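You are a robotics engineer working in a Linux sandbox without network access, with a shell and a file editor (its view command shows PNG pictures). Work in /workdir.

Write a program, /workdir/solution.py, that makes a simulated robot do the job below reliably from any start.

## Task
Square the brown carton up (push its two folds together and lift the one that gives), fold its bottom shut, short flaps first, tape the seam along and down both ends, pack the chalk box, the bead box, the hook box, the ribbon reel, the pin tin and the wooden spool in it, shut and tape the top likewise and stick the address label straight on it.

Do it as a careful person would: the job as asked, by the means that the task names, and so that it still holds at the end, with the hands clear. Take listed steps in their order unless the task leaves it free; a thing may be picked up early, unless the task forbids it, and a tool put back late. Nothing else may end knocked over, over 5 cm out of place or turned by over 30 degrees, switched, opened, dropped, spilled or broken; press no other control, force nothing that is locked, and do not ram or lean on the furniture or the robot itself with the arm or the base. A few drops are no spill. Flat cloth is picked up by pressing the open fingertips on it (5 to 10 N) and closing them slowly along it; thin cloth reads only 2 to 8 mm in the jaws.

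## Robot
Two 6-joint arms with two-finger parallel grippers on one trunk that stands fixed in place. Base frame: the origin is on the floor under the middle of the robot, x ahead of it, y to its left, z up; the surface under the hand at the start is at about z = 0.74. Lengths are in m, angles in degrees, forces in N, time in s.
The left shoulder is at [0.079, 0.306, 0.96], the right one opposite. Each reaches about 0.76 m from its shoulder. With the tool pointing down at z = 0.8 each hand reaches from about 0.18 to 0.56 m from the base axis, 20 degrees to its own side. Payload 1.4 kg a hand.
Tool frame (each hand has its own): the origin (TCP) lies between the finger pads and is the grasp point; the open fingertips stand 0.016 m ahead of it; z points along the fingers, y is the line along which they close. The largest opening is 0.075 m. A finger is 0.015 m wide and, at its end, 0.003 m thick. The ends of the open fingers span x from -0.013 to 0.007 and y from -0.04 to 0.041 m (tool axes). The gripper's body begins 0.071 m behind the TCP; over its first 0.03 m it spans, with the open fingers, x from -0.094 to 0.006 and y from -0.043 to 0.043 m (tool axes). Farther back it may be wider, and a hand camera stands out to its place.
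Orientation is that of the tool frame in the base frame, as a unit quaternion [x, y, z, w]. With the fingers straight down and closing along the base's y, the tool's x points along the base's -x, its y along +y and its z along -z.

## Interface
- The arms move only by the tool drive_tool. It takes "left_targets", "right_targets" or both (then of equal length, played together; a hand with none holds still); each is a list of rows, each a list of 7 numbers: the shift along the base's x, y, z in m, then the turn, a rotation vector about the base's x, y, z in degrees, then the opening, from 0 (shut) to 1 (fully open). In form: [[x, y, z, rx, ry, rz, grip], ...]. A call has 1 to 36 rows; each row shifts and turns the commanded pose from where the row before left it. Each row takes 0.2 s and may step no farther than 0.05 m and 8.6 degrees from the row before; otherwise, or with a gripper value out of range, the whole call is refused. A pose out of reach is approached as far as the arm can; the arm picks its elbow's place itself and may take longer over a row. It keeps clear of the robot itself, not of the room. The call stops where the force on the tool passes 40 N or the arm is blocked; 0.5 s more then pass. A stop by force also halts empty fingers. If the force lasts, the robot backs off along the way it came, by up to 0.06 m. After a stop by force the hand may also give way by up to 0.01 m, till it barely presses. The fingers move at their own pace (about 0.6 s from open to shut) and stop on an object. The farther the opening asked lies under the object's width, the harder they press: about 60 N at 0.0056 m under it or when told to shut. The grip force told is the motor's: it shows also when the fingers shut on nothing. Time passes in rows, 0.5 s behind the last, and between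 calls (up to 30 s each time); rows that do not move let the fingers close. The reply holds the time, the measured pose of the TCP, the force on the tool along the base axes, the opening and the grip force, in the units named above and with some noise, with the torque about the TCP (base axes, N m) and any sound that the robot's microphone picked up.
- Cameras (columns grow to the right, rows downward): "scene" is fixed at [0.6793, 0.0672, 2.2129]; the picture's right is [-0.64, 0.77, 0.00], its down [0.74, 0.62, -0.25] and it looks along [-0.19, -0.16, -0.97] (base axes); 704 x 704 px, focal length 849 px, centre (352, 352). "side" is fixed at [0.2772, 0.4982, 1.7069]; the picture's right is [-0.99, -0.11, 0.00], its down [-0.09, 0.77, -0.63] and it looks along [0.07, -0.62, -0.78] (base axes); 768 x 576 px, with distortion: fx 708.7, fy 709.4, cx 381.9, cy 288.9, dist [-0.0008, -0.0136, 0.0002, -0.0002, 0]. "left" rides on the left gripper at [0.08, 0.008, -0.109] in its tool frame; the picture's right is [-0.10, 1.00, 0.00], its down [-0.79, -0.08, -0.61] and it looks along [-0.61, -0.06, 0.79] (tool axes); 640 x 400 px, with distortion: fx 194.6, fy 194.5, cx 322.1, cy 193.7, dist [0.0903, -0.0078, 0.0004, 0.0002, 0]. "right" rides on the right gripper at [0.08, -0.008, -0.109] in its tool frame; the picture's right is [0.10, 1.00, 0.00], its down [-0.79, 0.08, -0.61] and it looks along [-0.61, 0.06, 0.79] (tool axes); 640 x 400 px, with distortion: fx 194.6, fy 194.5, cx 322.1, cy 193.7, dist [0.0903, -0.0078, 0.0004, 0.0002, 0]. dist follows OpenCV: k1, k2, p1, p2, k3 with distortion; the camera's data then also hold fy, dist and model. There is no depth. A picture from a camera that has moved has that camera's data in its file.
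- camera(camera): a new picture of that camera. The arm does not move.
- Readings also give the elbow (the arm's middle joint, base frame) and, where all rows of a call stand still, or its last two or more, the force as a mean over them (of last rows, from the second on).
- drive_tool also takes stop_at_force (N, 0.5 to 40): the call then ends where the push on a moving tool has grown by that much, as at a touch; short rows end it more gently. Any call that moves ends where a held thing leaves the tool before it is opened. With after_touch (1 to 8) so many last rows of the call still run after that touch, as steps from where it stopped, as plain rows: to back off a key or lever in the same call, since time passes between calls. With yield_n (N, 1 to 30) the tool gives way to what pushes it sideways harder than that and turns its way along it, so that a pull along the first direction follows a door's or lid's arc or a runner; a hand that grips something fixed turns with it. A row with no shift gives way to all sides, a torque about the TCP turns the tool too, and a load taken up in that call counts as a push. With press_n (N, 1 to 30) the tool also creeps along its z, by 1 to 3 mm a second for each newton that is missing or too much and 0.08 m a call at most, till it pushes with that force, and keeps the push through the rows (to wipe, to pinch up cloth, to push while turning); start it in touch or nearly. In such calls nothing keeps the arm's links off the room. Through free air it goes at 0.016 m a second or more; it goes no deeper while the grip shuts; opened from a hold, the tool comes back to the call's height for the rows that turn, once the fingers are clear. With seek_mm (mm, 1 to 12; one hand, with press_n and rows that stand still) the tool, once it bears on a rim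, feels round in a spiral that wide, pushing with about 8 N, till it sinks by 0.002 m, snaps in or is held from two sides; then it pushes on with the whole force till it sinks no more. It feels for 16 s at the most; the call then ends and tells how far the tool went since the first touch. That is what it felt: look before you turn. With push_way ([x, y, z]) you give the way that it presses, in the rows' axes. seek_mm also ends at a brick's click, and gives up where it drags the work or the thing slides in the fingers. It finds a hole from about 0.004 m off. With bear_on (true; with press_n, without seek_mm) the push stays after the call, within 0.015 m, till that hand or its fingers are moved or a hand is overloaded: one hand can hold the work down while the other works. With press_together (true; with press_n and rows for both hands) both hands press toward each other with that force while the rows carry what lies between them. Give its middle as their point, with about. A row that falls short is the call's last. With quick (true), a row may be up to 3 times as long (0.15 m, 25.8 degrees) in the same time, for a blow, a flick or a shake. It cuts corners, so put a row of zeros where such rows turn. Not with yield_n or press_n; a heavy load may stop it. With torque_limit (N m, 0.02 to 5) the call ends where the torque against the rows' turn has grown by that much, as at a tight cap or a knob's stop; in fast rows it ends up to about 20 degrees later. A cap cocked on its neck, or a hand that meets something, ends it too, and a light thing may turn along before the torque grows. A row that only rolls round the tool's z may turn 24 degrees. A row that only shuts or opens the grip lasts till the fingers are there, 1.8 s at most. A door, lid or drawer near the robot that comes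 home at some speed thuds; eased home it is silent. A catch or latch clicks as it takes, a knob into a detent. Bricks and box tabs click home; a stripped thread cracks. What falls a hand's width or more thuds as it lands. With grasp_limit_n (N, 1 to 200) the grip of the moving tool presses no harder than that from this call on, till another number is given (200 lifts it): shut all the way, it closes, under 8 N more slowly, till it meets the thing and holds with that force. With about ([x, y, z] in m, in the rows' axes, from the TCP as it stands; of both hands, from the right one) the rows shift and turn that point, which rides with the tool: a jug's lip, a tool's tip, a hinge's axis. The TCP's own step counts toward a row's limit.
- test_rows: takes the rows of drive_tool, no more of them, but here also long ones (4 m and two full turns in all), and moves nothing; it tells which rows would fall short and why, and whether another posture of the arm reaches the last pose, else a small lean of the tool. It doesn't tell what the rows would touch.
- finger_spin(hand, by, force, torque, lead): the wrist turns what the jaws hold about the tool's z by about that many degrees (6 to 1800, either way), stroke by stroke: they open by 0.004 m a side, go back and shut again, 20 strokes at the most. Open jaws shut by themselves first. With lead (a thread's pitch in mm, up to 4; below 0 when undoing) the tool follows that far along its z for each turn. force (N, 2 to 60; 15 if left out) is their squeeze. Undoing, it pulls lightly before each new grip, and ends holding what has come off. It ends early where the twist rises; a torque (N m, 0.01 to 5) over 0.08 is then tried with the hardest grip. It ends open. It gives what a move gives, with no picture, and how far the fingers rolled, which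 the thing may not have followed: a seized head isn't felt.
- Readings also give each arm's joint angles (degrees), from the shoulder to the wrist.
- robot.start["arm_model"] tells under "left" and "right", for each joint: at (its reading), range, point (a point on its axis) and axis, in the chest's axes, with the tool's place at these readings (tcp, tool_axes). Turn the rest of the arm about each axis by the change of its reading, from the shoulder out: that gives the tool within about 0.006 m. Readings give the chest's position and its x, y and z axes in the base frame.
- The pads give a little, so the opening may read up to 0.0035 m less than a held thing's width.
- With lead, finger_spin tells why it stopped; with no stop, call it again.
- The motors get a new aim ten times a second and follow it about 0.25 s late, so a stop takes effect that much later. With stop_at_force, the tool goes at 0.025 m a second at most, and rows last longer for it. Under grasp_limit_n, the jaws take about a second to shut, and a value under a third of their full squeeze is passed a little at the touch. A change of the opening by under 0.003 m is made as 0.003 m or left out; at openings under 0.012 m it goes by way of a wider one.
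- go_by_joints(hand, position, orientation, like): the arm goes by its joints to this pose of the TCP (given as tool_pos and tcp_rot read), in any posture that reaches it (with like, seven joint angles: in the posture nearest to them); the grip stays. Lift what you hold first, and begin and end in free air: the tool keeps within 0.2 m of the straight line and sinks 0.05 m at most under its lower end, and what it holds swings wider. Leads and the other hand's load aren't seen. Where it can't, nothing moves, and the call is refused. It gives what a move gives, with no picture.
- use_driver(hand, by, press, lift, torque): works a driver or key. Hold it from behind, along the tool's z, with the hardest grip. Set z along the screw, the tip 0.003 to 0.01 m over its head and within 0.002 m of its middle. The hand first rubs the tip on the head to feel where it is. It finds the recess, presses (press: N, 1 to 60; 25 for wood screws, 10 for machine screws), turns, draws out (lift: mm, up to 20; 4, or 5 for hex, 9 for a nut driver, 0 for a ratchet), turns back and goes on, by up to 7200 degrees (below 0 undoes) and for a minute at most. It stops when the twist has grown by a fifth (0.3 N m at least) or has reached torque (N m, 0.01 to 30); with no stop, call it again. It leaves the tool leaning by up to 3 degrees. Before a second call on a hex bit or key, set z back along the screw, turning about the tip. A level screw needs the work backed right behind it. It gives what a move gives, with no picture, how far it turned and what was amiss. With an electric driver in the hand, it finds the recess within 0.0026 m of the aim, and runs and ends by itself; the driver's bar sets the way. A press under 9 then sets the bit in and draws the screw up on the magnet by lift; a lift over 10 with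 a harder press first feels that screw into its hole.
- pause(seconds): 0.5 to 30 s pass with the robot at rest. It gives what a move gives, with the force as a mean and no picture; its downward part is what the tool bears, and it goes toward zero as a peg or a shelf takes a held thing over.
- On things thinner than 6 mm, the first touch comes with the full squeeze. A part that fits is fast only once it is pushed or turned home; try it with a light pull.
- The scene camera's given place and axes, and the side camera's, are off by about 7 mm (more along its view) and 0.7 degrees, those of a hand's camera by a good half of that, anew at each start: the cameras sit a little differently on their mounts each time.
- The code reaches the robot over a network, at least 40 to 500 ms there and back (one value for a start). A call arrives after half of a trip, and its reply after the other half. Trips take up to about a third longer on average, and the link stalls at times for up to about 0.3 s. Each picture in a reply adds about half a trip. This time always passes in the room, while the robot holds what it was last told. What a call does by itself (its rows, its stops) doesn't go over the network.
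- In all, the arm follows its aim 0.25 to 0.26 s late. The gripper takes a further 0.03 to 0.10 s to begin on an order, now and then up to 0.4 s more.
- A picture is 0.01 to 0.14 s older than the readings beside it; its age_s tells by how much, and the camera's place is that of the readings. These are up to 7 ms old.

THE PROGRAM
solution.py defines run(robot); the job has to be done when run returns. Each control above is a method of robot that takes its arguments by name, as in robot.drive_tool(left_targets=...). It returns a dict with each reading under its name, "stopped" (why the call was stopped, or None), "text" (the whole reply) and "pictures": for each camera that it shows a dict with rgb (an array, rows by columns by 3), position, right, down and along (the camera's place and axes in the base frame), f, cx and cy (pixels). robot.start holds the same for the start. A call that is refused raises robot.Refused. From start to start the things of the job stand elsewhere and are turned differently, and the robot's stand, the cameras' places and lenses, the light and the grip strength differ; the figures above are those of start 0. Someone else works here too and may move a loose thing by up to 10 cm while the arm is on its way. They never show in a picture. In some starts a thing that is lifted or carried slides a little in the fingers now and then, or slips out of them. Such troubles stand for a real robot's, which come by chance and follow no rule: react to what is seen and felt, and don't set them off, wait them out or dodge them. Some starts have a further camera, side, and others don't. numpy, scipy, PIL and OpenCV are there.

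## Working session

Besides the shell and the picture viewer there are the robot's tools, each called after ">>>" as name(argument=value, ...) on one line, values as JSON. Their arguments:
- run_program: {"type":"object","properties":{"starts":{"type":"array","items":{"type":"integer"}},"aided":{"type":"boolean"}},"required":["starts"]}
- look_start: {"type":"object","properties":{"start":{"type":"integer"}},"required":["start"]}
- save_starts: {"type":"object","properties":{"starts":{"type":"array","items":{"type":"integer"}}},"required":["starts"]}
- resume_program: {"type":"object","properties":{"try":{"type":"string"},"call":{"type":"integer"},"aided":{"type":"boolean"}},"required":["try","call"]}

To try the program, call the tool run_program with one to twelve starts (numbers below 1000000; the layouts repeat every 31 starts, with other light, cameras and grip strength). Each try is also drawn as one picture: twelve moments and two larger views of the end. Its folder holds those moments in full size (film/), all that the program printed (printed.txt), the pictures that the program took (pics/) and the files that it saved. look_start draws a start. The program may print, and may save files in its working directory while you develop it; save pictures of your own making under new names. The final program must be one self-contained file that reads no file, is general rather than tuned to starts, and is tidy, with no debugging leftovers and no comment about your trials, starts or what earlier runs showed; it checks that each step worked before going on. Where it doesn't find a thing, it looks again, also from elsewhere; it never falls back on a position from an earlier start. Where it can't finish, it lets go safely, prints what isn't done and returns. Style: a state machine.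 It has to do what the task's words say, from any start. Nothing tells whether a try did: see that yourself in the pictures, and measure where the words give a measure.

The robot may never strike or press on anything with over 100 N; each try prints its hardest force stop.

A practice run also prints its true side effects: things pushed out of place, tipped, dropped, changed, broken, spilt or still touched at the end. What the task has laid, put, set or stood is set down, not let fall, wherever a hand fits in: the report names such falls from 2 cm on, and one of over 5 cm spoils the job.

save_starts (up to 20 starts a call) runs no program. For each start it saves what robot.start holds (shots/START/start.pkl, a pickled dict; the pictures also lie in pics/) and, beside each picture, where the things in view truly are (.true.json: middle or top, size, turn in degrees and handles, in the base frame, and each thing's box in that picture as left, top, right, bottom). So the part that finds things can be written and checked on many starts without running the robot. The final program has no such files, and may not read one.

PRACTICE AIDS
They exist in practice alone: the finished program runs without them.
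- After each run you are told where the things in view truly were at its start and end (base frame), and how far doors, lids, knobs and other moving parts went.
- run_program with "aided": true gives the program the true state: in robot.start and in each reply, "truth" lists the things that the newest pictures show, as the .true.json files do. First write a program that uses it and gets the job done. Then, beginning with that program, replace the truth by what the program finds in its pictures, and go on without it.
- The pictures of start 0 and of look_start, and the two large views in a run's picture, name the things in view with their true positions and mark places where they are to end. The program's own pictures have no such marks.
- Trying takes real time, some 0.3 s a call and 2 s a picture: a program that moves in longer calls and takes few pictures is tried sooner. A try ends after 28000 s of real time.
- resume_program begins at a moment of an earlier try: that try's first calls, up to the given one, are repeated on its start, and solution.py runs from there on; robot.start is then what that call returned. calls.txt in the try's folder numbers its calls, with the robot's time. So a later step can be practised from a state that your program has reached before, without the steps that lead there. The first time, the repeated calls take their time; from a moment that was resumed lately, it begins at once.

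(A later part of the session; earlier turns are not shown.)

```bash
cd /workdir; wc -l src/*.py
```

```text
   114 src/body.py
    74 src/calib.py
    74 src/carton.py
   143 src/dev.py
   109 src/dev0.py
    89 src/eyes.py
   125 src/find.py
    86 src/harness.py
   276 src/job.py
   163 src/job1.py
   241 src/job2.py
   104 src/job3.py
    69 src/job4.py
    65 src/job5.py
   220 src/kin.py
   224 src/motion.py
   547 src/plan.py
    55 src/room.py
   265 src/vision.py
  3043 total
```

```bash
cd /workdir; cat src/kin.py src/body.py src/carton.py
```

```text
import copy
import itertools
import math
import numpy as np
import cv2
from scipy.spatial.transform import Rotation as Rot

TABLE = 0.74
UP = np.array([0.0, 0.0, 1.0])
HANDS = ('left', 'right')
SIDE = {'left': 1.0, 'right': -1.0}
Q_LOW = np.array([-148.0, -88.0, 2.0, -88.0, -88.0, -118.0])
Q_HIGH = np.array([148.0, 118.0, 175.0, 88.0, 88.0, 118.0])
UPPER, FORE, WRIST, HAND, CRANK = 0.264, (0.245, 0.06), 0.074, 0.1663, 0.044
TOOL_IN_WRIST = np.array([[0.0, 0.0, 1.0], [0.0, 1.0, 0.0], [-1.0, 0.0, 0.0]])


class Trouble(Exception):
    """A step did not go as it should."""


def other(hand):
    return HANDS[1 - HANDS.index(hand)]


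def vec(*a):
    return np.array(a, float)


def unit(v):
    v = np.asarray(v, float)
    return v / np.linalg.norm(v)


def cross(a, b):
    return np.array([a[1] * b[2] - a[2] * b[1], a[2] * b[0] - a[0] * b[2], a[0] * b[1] - a[1] * b[0]])


def cos_sin(a):
    return math.cos(math.radians(a)), math.sin(math.radians(a))


def heading(az, dip=0.0):
    """The direction with the given azimuth that points down by dip."""
    (c, s), (level, down) = cos_sin(az), cos_sin(dip)
    return np.array([c * level, s * level, -down])


def azimuth(v):
    return math.degrees(math.atan2(v[1], v[0]))


def rx(a):
    c, s = cos_sin(a)
    return np.array([[1, 0, 0], [0, c, -s], [0, s, c]])


def ry(a):
    c, s = cos_sin(a)
    return np.array([[c, 0, s], [0, 1, 0], [-s, 0, c]])


def rz(a):
    c, s = cos_sin(a)
    return np.array([[c, -s, 0], [s, c, 0], [0, 0, 1]])


def spin(w):
    """The rotation for a rotation vector in degrees."""
    return cv2.Rodrigues(np.radians(np.asarray(w, float)))[0]


def turn(axis, angle):
    return spin(unit(axis) * angle)


def rotvec(R):
    w = vec(R[2, 1] - R[1, 2], R[0, 2] - R[2, 0], R[1, 0] - R[0, 1]) / 2
    s, c = math.sqrt(w @ w), (np.trace(R) - 1) / 2
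    if c < -0.9:
        return np.degrees(Rot.from_matrix(R).as_rotvec())
    return w * math.degrees(math.atan2(s, c)) / max(s, 1e-12)


def wrap(a, period=360.0):
    return (a + period / 2) % period - period / 2


def frame(p=(0, 0, 0), R=None):
    T = np.eye(4)
    T[:3, 3] = p
    if R is not None:
        T[:3, :3] = R
    return T


def inv(T):
    return frame(-T[:3, :3].T @ T[:3, 3], T[:3, :3].T)


def apply(T, P):
    return np.asarray(P, float) @ T[:3, :3].T + T[:3, 3]


def shifted(T, d):
    return frame(T[:3, 3] + d, T[:3, :3])


def backed(T, distance):
    return shifted(T, -distance * T[:3, 2])


def about(p, R):
    """The motion that turns by R about the point p."""
    return frame(p - R @ p, R)


def axes(z, y):
    """Tool orientation with its z along z and its y as near to y as may be."""
    z = unit(z)
    y = unit(np.asarray(y, float) - z * np.dot(y, z))
    return np.column_stack([cross(y, z), y, z])


def pointing(az, dip, roll=0.0):
    """Tool orientation that points along a heading; with no roll the fingers close level and the camera is below."""
    return rz(az) @ ry(90 + dip) @ rz(roll)


def blend(A, B, s):
    return frame(A[:3, 3] + s * (B[:3, 3] - A[:3, 3]), spin(s * rotvec(B[:3, :3] @ A[:3, :3].T)) @ A[:3, :3])


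def gap(A, B):
    return np.linalg.norm(B[:3, 3] - A[:3, 3]), np.linalg.norm(rotvec(B[:3, :3] @ A[:3, :3].T))


def arm_base(hand):
    return vec(0.06, 0.3 * SIDE[hand], 0.96)


def joints_of(hand, angles):
    """The six joint angles, with the same senses for both arms, from a reading."""
    s = -SIDE[hand]
    a = angles
    return vec(s * a[0], a[1], a[3], a[4], -s * (a[5] - 90), s * a[6])


def chain(hand, q):
    """Frames of shoulder, elbow, wrist pitch, wrist yaw and tool."""
    shoulder = frame(arm_base(hand), rz(q[0])) @ frame((0.02, 0, 0), ry(q[1]))
    elbow = shoulder @ frame((0, 0, UPPER), ry(q[2] - 90))
    pitch = elbow @ frame((FORE[0], 0, FORE[1]), ry(q[3]))
    yaw = pitch @ frame((WRIST, 0, 0), rz(q[4]))
    tool = yaw @ frame(R=rx(q[5])) @ frame((HAND, 0, -CRANK), TOOL_IN_WRIST)
    return shoulder, elbow, pitch, yaw, tool


def fk(hand, q):
    return chain(hand, q)[-1]


def ik(hand, T):
    """Joint angles for a tool pose (elbow up), or None beyond the arm's length."""
    R = T[:3, :3]
    w = T[:3, 3] - HAND * R[:, 2] - CRANK * R[:, 0] - arm_base(hand)
    q1 = math.degrees(math.atan2(w[1], w[0]))
    M = rz(-q1) @ R @ TOOL_IN_WRIST.T
    q5 = math.degrees(math.asin(max(-1.0, min(1.0, M[1, 0]))))
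    pitch = math.atan2(-M[2, 0], M[0, 0])
    if pitch < -math.pi / 2:
        pitch += 2 * math.pi
    N = rz(-q5) @ ry(-math.degrees(pitch)) @ M
    q6 = math.degrees(math.atan2(N[2, 1], N[1, 1]))
    r = math.hypot(w[0], w[1]) - 0.02 - WRIST * math.cos(pitch)
    z = w[2] + WRIST * math.sin(pitch)
    fore = math.hypot(*FORE)
    c = (r * r + z * z - UPPER ** 2 - fore ** 2) / (2 * UPPER * fore)
    if abs(c) > 1:
        return None
    bend = math.acos(c)
    q2 = math.degrees(math.atan2(r, z) - math.atan2(fore * math.sin(bend), UPPER + fore * c))
    q3 = math.degrees(bend + math.atan2(FORE[1], FORE[0]))
    return vec(q1, q2, q3, math.degrees(pitch) - q2 - q3 + 90, q5, q6)


def reach(hand, T):
    q = ik(hand, T)
    if q is None:
        raise Trouble('a pose is out of the reach of the %s arm' % hand)
    return q


def spare(q):
    """Degrees that the joints have to spare; negative where a pose is out of reach."""
    if q is None:
        return -90.0
    return float(min((q - Q_LOW).min(), (Q_HIGH - q).min(), q[2] - 26.0))


def joint_axes(hand, q):
    """A point on the axis of each joint, and the axes."""
    shoulder, elbow, pitch, yaw, _ = chain(hand, q)
    points = [arm_base(hand)] + [T[:3, 3] for T in (shoulder, elbow, pitch, yaw, yaw)]
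    return np.array(points), np.array([UP, shoulder[:3, 1], elbow[:3, 1], pitch[:3, 1], yaw[:3, 2], yaw[:3, 0]])


GIVE_READ = 1 / vec(4.5, 4.5, 4.5, 0.28, 0.28, 0.21)
GIVE_UNREAD = vec(0.05, 0.05, 0.08, 0.5, 1.35, 0.3)


def loaded(hand, T, pushes, give=GIVE_READ + GIVE_UNREAD):
    """The command under which the soft joints hold the tool at T while it pushes with (force, point) pairs."""
    q = reach(hand, T)
    points, ways = joint_axes(hand, q)
    return fk(hand, q + give * sum((np.cross(p - points, f) * ways).sum(axis=1) for f, p in pushes))


def TRACE(*a):
    print('   ', *[np.round(x, 4) if isinstance(x, (float, np.ndarray)) else x for x in a])
from kin import *


# ---------------------------------------------------------------- room and clearances

class Block:
    """A box in the room, given by the frame of its middle and its half sizes. Fingers may touch it if it is work."""

    def __init__(self, T, half, work=False):
        self.T, self.half, self.work = T, np.asarray(half, float), work
        self.rows = np.column_stack([T[:3, :3].T, -T[:3, 3] @ T[:3, :3], self.half])


def distances(P, blocks):
    """How far each point is from the nearest block; negative inside of one."""
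    if not blocks:
        return np.ones(len(P))
    rows = np.array([b.rows for b in blocks])
    d = np.abs(rows[:, :, :3] @ P.T + rows[:, :, 3:4]) - rows[:, :, 4:]
    return (np.sqrt((np.maximum(d, 0) ** 2).sum(axis=1)) + np.minimum(d.max(axis=1), 0)).min(axis=0)


def standing(p, yaw, size):
    """A box of the given size that stands on the table at p."""
    return Block(frame((p[0], p[1], TABLE + size[2] / 2), rz(yaw)), np.asarray(size) / 2)


PLATFORM = Block(frame((-0.1, 0, 0.8)), (0.255, 0.47, 0.115))
FINGER = np.array([[0.0, 0.0015, 0.012, 0.004], [-0.002, 0.002, 0.0, 0.005], [-0.004, 0.003, -0.016, 0.007],
                   [-0.004, 0.006, -0.036, 0.009], [-0.026, 0.005, -0.04, 0.009], [-0.007, 0.011, -0.06, 0.013],
                   [-0.034, 0.011, -0.06, 0.013], [-0.062, 0.008, -0.066, 0.011], [-0.087, 0.004, -0.073, 0.01]])
PALM = np.array([[x, y, -0.089, 0.021] for x in (-0.013, -0.044, -0.075) for y in (-0.025, 0.025)]
                + [[-0.044, 0, -0.118, 0.032], [-0.044, 0, -0.15, 0.033], [0.0, 0, -0.108, 0.01],
                   [0.03, 0, -0.113, 0.01], [0.055, 0, -0.118, 0.01], [0.089, 0, -0.126, 0.028]])
FINGERS = np.array([row * (1, s, 1, 1) for row in FINGER for s in (1, -1)])
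TIP, TOUCHING, OPEN = vec(0, 0, 0.016), 12, 0.075


def tipped(p, R):
    """The tool pose that has the fingertips at p."""
    return frame(p - R @ TIP, R)


def hand_balls(opening):
    """Balls (x, y, z, radius) that fill the hand; the first TOUCHING of them are the fingers."""
    return np.vstack([FINGERS + np.sign(FINGERS) * (0, opening / 2, 0, 0), PALM])


def arm_balls(hand, q, shape):
    """Balls of the hand's shape and of the arm's links in the base frame."""
    shoulder, elbow, pitch, yaw, tool = chain(hand, q)
    s, e, p = shoulder[:3, 3], elbow[:3, 3], pitch[:3, 3]
    bend = apply(elbow, (0.04, 0, FORE[1]))
    links = [(*yaw[:3, 3], 0.036), (*apply(yaw, (0, 0, 0.058)), 0.038), (*p, 0.043)]
    links += [(*(p + (bend - p) * t), r) for t, r in ((0.25, 0.042), (0.5, 0.044), (0.75, 0.058), (1.0, 0.07))]
    links += [(*e, 0.052)] + [(*(s + (e - s) * t), 0.04) for t in (0.75, 0.5, 0.25)] + [(*s, 0.058)]
    return np.vstack([np.column_stack([apply(tool, shape[:, :3]), shape[:, 3]]), links])


def room_gap(balls, blocks):
    """The least distance between the balls and the table or any of the blocks."""
    P, r = balls[:, :3], balls[:, 3]
    return (np.minimum(P[:, 2] - TABLE, distances(P, blocks)) - r).min()


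def self_gap(balls):
    """The least distance between an arm's outer part and the platform or its own upper arm."""
    outer, upper = balls[:-9], balls[-3:]
    return min((distances(outer[:, :3], [PLATFORM]) - outer[:, 3]).min(), arms_gap(outer, upper))


def arms_gap(a, b):
    d = np.linalg.norm(a[:, None, :3] - b[None, :, :3], axis=2)
    return (d - a[:, None, 3] - b[None, :, 3]).min()


def comfort(poses, opening=0.0, blocks=(), load=np.zeros((0, 4))):
    """How well poses of one or both hands can be taken: the least of the spare joint angles (degrees) and the gaps (mm).

    The fingers may touch the table and the work. The load is the right hand's."""
    joints = {hand: ik(hand, T) for hand, T in poses.items()}
    least = min(spare(q) for q in joints.values())
    if least < 0:
        return least - 30
    shape = hand_balls(opening)
    arms = [arm_balls(hand, q, shape if hand == 'left' else np.vstack([shape, load])) for hand, q in joints.items()]
    gaps = [min(self_gap(balls) - 0.008, room_gap(balls[TOUCHING:], blocks)) for balls in arms]
    fingers = np.vstack([balls[:TOUCHING] for balls in arms])
    gaps.append(2 * (distances(fingers[:, :3], [b for b in blocks if not b.work]) - fingers[:, 3]).min())
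    if len(arms) == 2:
        gaps.append(arms_gap(*arms) - 0.018)
    return min(least, 1000 * min(gaps))


def best(options, margins, enough=15.0):
    """The option whose least margin is largest, with that margin; or the first one whose margins are all enough."""
    top = (-math.inf, None)
    for option in options:
        least = math.inf
        for margin in margins(option):
            least = min(least, margin)
            if least <= top[0]:
                break
        else:
            top = (least, option)
            if least >= enough:
                break
    return top


def variants(*choices):
    """All combinations of the choices, those made of early ones first."""
    ranks = sorted(itertools.product(*[range(len(c)) for c in choices]), key=sum)
    return [tuple(c[i] for c, i in zip(choices, rank)) for rank in ranks]
from body import *


# ---------------------------------------------------------------- the carton's shape

LENGTH, WIDTH, BOARD, FLAP, SLOT = 0.22, 0.15, 0.0035, 0.075, 0.003
END = LENGTH / 2 + BOARD
SIDES = 'LRNF'
SHUT = dict.fromkeys(SIDES, 90.0)
RIM = {'L': 0.0475, 'R': 0.0475, 'N': 0.051, 'F': 0.051}
SPAN = {'L': WIDTH / 2, 'R': WIDTH / 2, 'N': LENGTH / 2, 'F': LENGTH / 2}
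SHELL = np.array([(x, y, z) for x in np.linspace(-1, 1, 9) for y in np.linspace(-1, 1, 7) for z in (0, 0.15, 0.4, 1)
                  if max(abs(x), abs(y)) == 1])


class Carton:
    """Pose and shape of the carton.

    Its frame sits in the middle of the near long wall: x runs along that wall to the right, y across
    to the far wall and z toward the end that is worked on. The sides are Left, Right, Near and Far.
    A flap's angle is 0 in line with its wall and 90 when shut. Sealed: the other end is shut."""

    def __init__(self, T, skew, flaps=None, sealed=False):
        self.T, self.skew, self.sealed = T, skew, sealed
        self.flaps = dict.fromkeys(SIDES, 0.0) | (flaps or {})
        self.e, self.f, self.w = T[:3, :3].T
        self.g = T[:3, :3] @ heading(skew)
        self.middle = T[:3, 3] + WIDTH / 2 * self.g
        self.yaw = azimuth(self.e)
        self.top = self.middle + (RIM['N'] + BOARD) * self.w

    def but(self, T=None, skew=None, **flaps):
        return Carton(self.T if T is None else T, self.skew if skew is None else skew, self.flaps | flaps, self.sealed)

    def nudged(self, d):
        """The carton after a shift (3), a turn about its middle (3) and changes of skew (1) and flaps (4)."""
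        T = shifted(about(self.middle, spin(d[3:6])) @ self.T, d[:3])
        return self.but(T, self.skew + d[6], **{k: self.flaps[k] + x for k, x in zip(SIDES, d[7:])})

    def hinge(self, k):
        """The middle of a flap's crease, the inward normal of its wall and the crease's direction."""
        if k in 'LR':
            s = 1 if k == 'R' else -1
            return self.middle + s * LENGTH / 2 * self.e + RIM[k] * self.w, s * cross(self.w, self.g), self.g
        s = 1 if k == 'F' else -1
        return self.middle + s * WIDTH / 2 * self.g + RIM[k] * self.w, -s * self.f, self.e

    def blocks(self, without=''):
        """The boards: for each side its flap at the working end, its wall and its other flap."""
        out = []
        for k in SIDES:
            p, n, t = self.hinge(k)
            for i, (root, way, angle, size) in enumerate([
                    (p, self.w, self.flaps[k], FLAP), (p, -self.w, 0, 2 * RIM[k]),
                    (p - 2 * RIM[k] * self.w, -self.w, 90 * self.sealed, FLAP)]):
                c, s = cos_sin(angle)
                along, outward = c * way + s * n, s * way - c * n
                T = frame(root + size / 2 * along + BOARD / 2 * outward, np.column_stack([t, along, outward]))
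                if i or k not in without:
                    out.append(Block(T, (SPAN[k] - (SLOT if i != 1 else 0), size / 2, BOARD / 2), True))
        return out

    def points(self):
        """Points all round the walls and the straight flaps."""
        along, across, up = SHELL.T
        low, high = (RIM['N'] + (BOARD if shut else FLAP) for shut in (self.sealed, min(self.flaps.values()) > 80))
        return (self.middle + np.outer(along * (LENGTH / 2 + BOARD), self.e) + np.outer(across * (WIDTH / 2 + BOARD), self.g)
                + np.outer(up * (low + high) - low, self.w))

    def solid(self):
        """One block round the squared carton without the flaps of its working end."""
        open_end = 0 if self.sealed else FLAP / 2
        half = vec(LENGTH / 2, WIDTH / 2, RIM['N'] + open_end) + BOARD
        return Block(frame(self.middle - open_end * self.w, self.T[:3, :3]), half, True)
```

```bash
cd /workdir; cat src/motion.py src/room.py
```

```text
from plan import *


# ---------------------------------------------------------------- moving the arms

PARK = {'left': vec(25, -12, 95, 70, 0, 0), 'right': vec(5, -25, 85, 70, 0, 0)}
NO_LOAD = np.zeros((0, 4))


def between(A, B, step=0.03, turn_step=7.0):
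    """Poses on the straight way from A to B, without A."""
    d, a = gap(A, B)
    n = max(1, math.ceil(max(d / step, a / turn_step) - 1e-6))
    return [blend(A, B, (i + 1) / n) for i in range(n)]


def by_joints(hand, qa, qb, step=0.036, turn_step=7.5):
    """Poses on the way from one set of joint angles to another, without the first."""
    n = max(1, int(np.abs(qb - qa).max() / turn_step))
    while True:
        poses = [fk(hand, qa + (qb - qa) * i / n) for i in range(n + 1)]
        steps = np.array([gap(a, b) for a, b in zip(poses, poses[1:])]).max(axis=0)
        over = max(steps[0] / step, steps[1] / turn_step)
        if over <= 1:
            return poses[1:]
        n = max(n + 1, int(n * over))


class Arms:
    """Drives the two arms. Poses are true ones unless they are called read; cmd is what a hand was last told."""

    def __init__(self, robot):
        self.robot = robot
        self.last = robot.pause(seconds=0.5)
        self.sent = {h: self.read(h) for h in HANDS}
        self.opening = {h: min(OPEN, self.width(h)) for h in HANDS}
        self.load = dict.fromkeys(HANDS, NO_LOAD)
        self.weight = dict.fromkeys(HANDS, (0.0, TIP))
        self.sounds = []
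        self.rng = np.random.default_rng(1)
        self.true_up({h: Truing(h) for h in HANDS})

    def true_up(self, truing):
        self.truing = truing
        self.cmd = {h: truing[h].true(self.sent[h]) for h in HANDS}

    def read(self, hand):
        return frame(self.last[hand + '_tool_pos'], Rot.from_quat(self.last[hand + '_tcp_rot']).as_matrix())

    def bearing(self, hand, T):
        weight, point = self.weight[hand]
        return [(weight * UP, apply(T, point))]

    def pose(self, hand, pushes=()):
        T = self.truing[hand].true(self.read(hand))
        return loaded(hand, T, [*pushes, *self.bearing(hand, T)], -GIVE_UNREAD)

    def aim(self, hand, T):
        return self.truing[hand].read(loaded(hand, T, self.bearing(hand, T)))

    def tip(self, hand, pushes=()):
        return apply(self.pose(hand, pushes), TIP)

    def width(self, hand):
        return self.last[hand + '_grip_width']

    def force(self, hand):
        return np.array(self.last[hand + '_force'], float)

    def joints(self, hand):
        return reach(hand, self.pose(hand))

    def shape(self, hand):
        return np.vstack([hand_balls(max(self.opening[hand], self.width(hand))), self.load[hand]])

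    def balls(self, hand):
        return arm_balls(hand, self.joints(hand), self.shape(hand))

    def play(self, paths, openings=None, **options):
        """Runs through the poses of one or both hands. Returns why it stopped early, or None."""
        self.opening.update(openings or {})
        aims = [{h: self.sent[h] for h in paths}]
        for i in range(max(len(p) for p in paths.values())):
            was, goal = aims[-1], {h: self.aim(h, p[min(i, len(p) - 1)]) for h, p in paths.items()}
            n = int(np.max([vec(*gap(was[h], goal[h])) / (0.049, 8.5) for h in paths])) + 1
            aims += [{h: blend(was[h], goal[h], (k + 1) / n) for h in paths} for k in range(n)]
        for i in range(0, len(aims) - 1, 36):
            part = aims[i:i + 37]
            rows = {h + '_targets': [[*map(float, (b[h] - a[h])[:3, 3]), *map(float, rotvec(b[h][:3, :3] @ a[h][:3, :3].T)),
                                      float(np.clip(self.opening[h] / OPEN, 0, 1))] for a, b in zip(part, part[1:])]
                    for h in paths}
            self.last = self.robot.drive_tool(**rows, **options)
            lines = self.last['text'].split('\n')
            self.sounds += [s.strip() for line in lines if line.startswith('heard:') for s in line[6:].split(',')]
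            stop = self.last['stopped'] or next((line for line in lines if 'out of reach' in line), None)
            if stop:
                self.sent.update({h: self.read(h) for h in paths})
                self.cmd.update({h: self.pose(h) for h in paths})
                return stop
            self.sent.update(part[-1])
        self.cmd.update({h: p[-1] for h, p in paths.items()})
        return None

    def run(self, paths, openings=None, **options):
        stop = self.play(paths, openings, **options)
        if stop:
            raise Trouble(stop)

    def line(self, hand, *poses, step=0.02, opening=None, **options):
        path = [self.cmd[hand]]
        for T in poses:
            path += between(path[-1], T, step)
        self.run({hand: path[1:]}, None if opening is None else {hand: opening}, **options)

    def both(self, *pairs, step=0.02):
        """Moves the two hands together through pairs of poses."""
        paths = {h: [self.cmd[h]] for h in HANDS}
        for pair in pairs:
            n = max(len(between(paths[h][-1], pair[h], step)) for h in HANDS)
            for h in HANDS:
                paths[h] += [blend(paths[h][-1], pair[h], (i + 1) / n) for i in range(n)]
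        self.run({h: p[1:] for h, p in paths.items()})

    def shift(self, hand, d, **options):
        self.line(hand, shifted(self.cmd[hand], d), **options)

    def grip(self, hand, opening, **options):
        self.run({hand: [self.cmd[hand]]}, {hand: opening}, **options)

    def settle(self, hand, T, within=0.0015):
        """Makes up for the friction of the joints till the fingertips are where T has them."""
        for _ in range(2):
            miss = apply(T, TIP) - self.tip(hand)
            if np.abs(miss).max() > within:
                self.shift(hand, 0.7 * miss, step=0.004)

    def feel(self, hand, d, force=4.0):
        """Moves by d till something is touched, and tells where the fingertips then are."""
        stop = self.play({hand: between(self.cmd[hand], shifted(self.cmd[hand], d), 0.002)}, stop_at_force=force)
        if not stop or 'out of reach' in stop:
            raise Trouble(stop or 'the %s hand found nothing to touch' % hand)
        return self.tip(hand)

    def route(self, hand, goal, blocks):
        """Joint angles on a clear way to the goal."""
        start, shape, beside = self.joints(hand), self.shape(hand), self.balls(other(hand))

        def room(q):
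            balls = arm_balls(hand, q, shape)
            return min(room_gap(balls, blocks), self_gap(balls), arms_gap(balls, beside) - 0.015)

        ends = [(q, room(q)) for q in (start, goal)]
        weights = vec(1, 1, 0.8, 0.5, 0.4, 0.25)

        def far(a, b):
            return np.linalg.norm((a - b) * weights)

        def clear(a, b):
            n = int(far(a, b) / 2.0) + 1
            for i in sorted(range(1, n + 1), key=lambda k: -(k & -k)):
                q = a + (b - a) * i / n
                if room(q) < min([0.035] + [min(g, 0.035) - 0.004 + 0.001 * far(q, e) for e, g in ends]):
                    return False
            return True

        if clear(start, goal):
            return [start, goal]
        low, high = Q_LOW + 8, Q_HIGH - 8
        low[2] = 48
        trees = [[(start, None)], [(goal, None)]]

        def trace(tree, i):
            return [] if i is None else trace(tree, tree[i][1]) + [tree[i][0]]

        for k in range(1500):
            tree, opposite = trees[k % 2], trees[1 - k % 2]
            i = self.rng.integers(len(tree)) if k > 60 else 0
            q = tree[i][0] + self.rng.normal(size=6) * vec(12, 10, 14, 16, 18, 25) * self.rng.uniform(0.3, 1.6)
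            q = np.clip(q + vec(0, -9, -3, 0, 0, 0), low, high)
            if not clear(tree[i][0], q):
                continue
            tree.append((q, i))
            for j in np.argsort([far(q, node[0]) for node in opposite])[:2]:
                if clear(q, opposite[j][0]):
                    way = trace(tree, len(tree) - 1) + trace(opposite, j)[::-1]
                    way = way[::-1] if k % 2 else way
                    short = [way.pop(0)]
                    while way:
                        m = next((m for m in range(len(way) - 1, 0, -1) if clear(short[-1], way[m])), 0)
                        short.append(way[m])
                        way = way[m + 1:]
                    return short
        raise Trouble('no clear way for the %s arm' % hand)

    def travel(self, hand, T, blocks, opening=None, step=0.036):
        """Takes a hand to T through free air."""
        if opening is not None:
            self.opening[hand] = opening
        way = self.route(hand, reach(hand, T), blocks)
        self.run({hand: [P for a, b in zip(way, way[1:]) for P in by_joints(hand, a, b, step, 7.5 * step / 0.036)]})

    def park(self, hand, blocks):
        if np.abs(self.joints(hand) - PARK[hand]).max() > 6:
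            self.travel(hand, fk(hand, PARK[hand]), blocks)

    def withdraw(self, hand, blocks):
        """Takes a hand out of tight quarters, by short straight moves that gain the most room."""
        shape, beside = self.shape(hand), self.balls(other(hand))

        def crowding(T):
            q = ik(hand, T)
            if spare(q) < 0:
                return math.inf
            balls = arm_balls(hand, q, shape)
            gaps = np.minimum(distances(balls[:, :3], blocks), balls[:, 2] - TABLE) - balls[:, 3]
            return (np.maximum(0.02 - np.append(gaps, [self_gap(balls) - 0.01, arms_gap(balls, beside) - 0.02] * 3), 0) ** 2).sum()

        for _ in range(7):
            T = self.pose(hand)
            if crowding(T) < 1e-4:
                break
            ways = [UP, -T[:3, 2]] + [heading(az, dip) for az in range(0, 360, 45) for dip in (0, -45)]
            way = min(ways, key=lambda d: sum(crowding(shifted(T, s * d)) for s in (0.01, 0.02, 0.03, 0.04)) * (1 - 0.15 * d[2]))
            self.play({hand: between(T, shifted(T, 0.03 * way), 0.01)})
from find import *


# ---------------------------------------------------------------- the room

class Room:
    """What has been seen on the bench, and the blocks that the arms have to keep clear of.

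    The bench's frame has its origin at the table's front edge, where the side wall meets it."""

    LANDMARKS = {'tape gun': frame((0.122, 0.133, 0), rz(8)), 'rod block': frame((0.257, 0.983, 0))}

    def __init__(self):
        self.seen = {}
        self.bench = None

    def anchor(self):
        """Places the bench by the landmarks that were seen."""
        names = [n for n in self.LANDMARKS if n in self.seen]
        seen, known = [self.seen[n].T for n in names], [self.LANDMARKS[n] for n in names]
        yaw = azimuth(seen[-1][:3, 0]) - azimuth(known[-1][:3, 0])
        spans = [(poses[-1] - poses[0])[:2, 3] for poses in (seen, known)]
        agree = len(names) == 2 and abs(np.linalg.norm(spans[0]) - np.linalg.norm(spans[1])) < 0.025
        if agree and abs(azimuth(spans[0]) - azimuth(spans[1]) - yaw) < 6:
            yaw = azimuth(spans[0]) - azimuth(spans[1])
        self.bench = frame(seen[-1][:3, 3] - rz(yaw) @ known[-1][:3, 3], rz(yaw))
        self.bench[2, 3] = TABLE

    def shapes(self, name):
        T = frame((*self.seen[name].place[:2], TABLE), rz(self.seen[name].yaw))
        if name == 'sheet':
            return [Block(T @ frame(R=ry(-58)) @ frame((0.146, 0, -0.03)), (0.15, 0.21, 0.033))]
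        if name in ITEMS and not STENCILS[name].period:
            size = vec(*ITEMS[name]) * (1, 0.414, 1)
            return [standing(T[:3, 3], yaw, size) for yaw in (0, 45, 90, 135)]
        parts = {'tape gun': [((0.01, 0), (0.13, 0.022, 0.056)), ((0.128, 0.026), (0.1, 0.1, 0.058)),
                              ((0.21, -0.015), (0.075, 0.07, 0.058))],
                 'label': [((0, 0.027), (0.12, 0.118, 0.075)), ((0, -0.03), (0.076, 0.054, 0.075))]}
        parts['feeder'] = parts['label']
        return [standing(apply(T, (*p, 0)), self.seen[name].yaw, size) for p, size in parts.get(name) or [((0, 0), ITEMS[name])]]

    def blocks(self, *without):
        if self.bench is None:
            return [standing(p, 0, size) for p, size in (((0.6, 0), (0.85, 2, 0.1)), ((0.5, -0.81), (2, 0.5, 2)),
                                                         ((0.9, 0), (0.5, 2, 0.27)), ((0.8, 0.6), (0.55, 0.95, 0.24)))]
        fixtures = [((0.0, -0.25), (3.0, 0.5, 2.0)), ((0.94, 0.5), (0.5, 3.0, 2.0)),
                    ((0.257, 0.983), (0.24, 0.052, 0.03)), ((0.24, 0.983), (0.18, 0.012, 0.105)),
                    ((0.347, 0.983), (0.045, 0.035, 0.23)), ((0.067, 1.27), (0.03, 0.6, 0.035)),
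                    ((0.25, 1.4), (0.22, 0.7, 0.12)), ((0.58, 1.3), (0.25, 0.54, 0.27))]
        blocks = [standing(apply(self.bench, (*p, 0)), azimuth(self.bench[:3, 0]), size) for p, size in fixtures]
        return blocks + [b for name in self.seen if name not in (*without, 'rod block') for b in self.shapes(name)]

    def inland(self, P):
        """How far behind the table's front edge the points lie at the least."""
        return apply(inv(self.bench), P)[..., 0].min()
```

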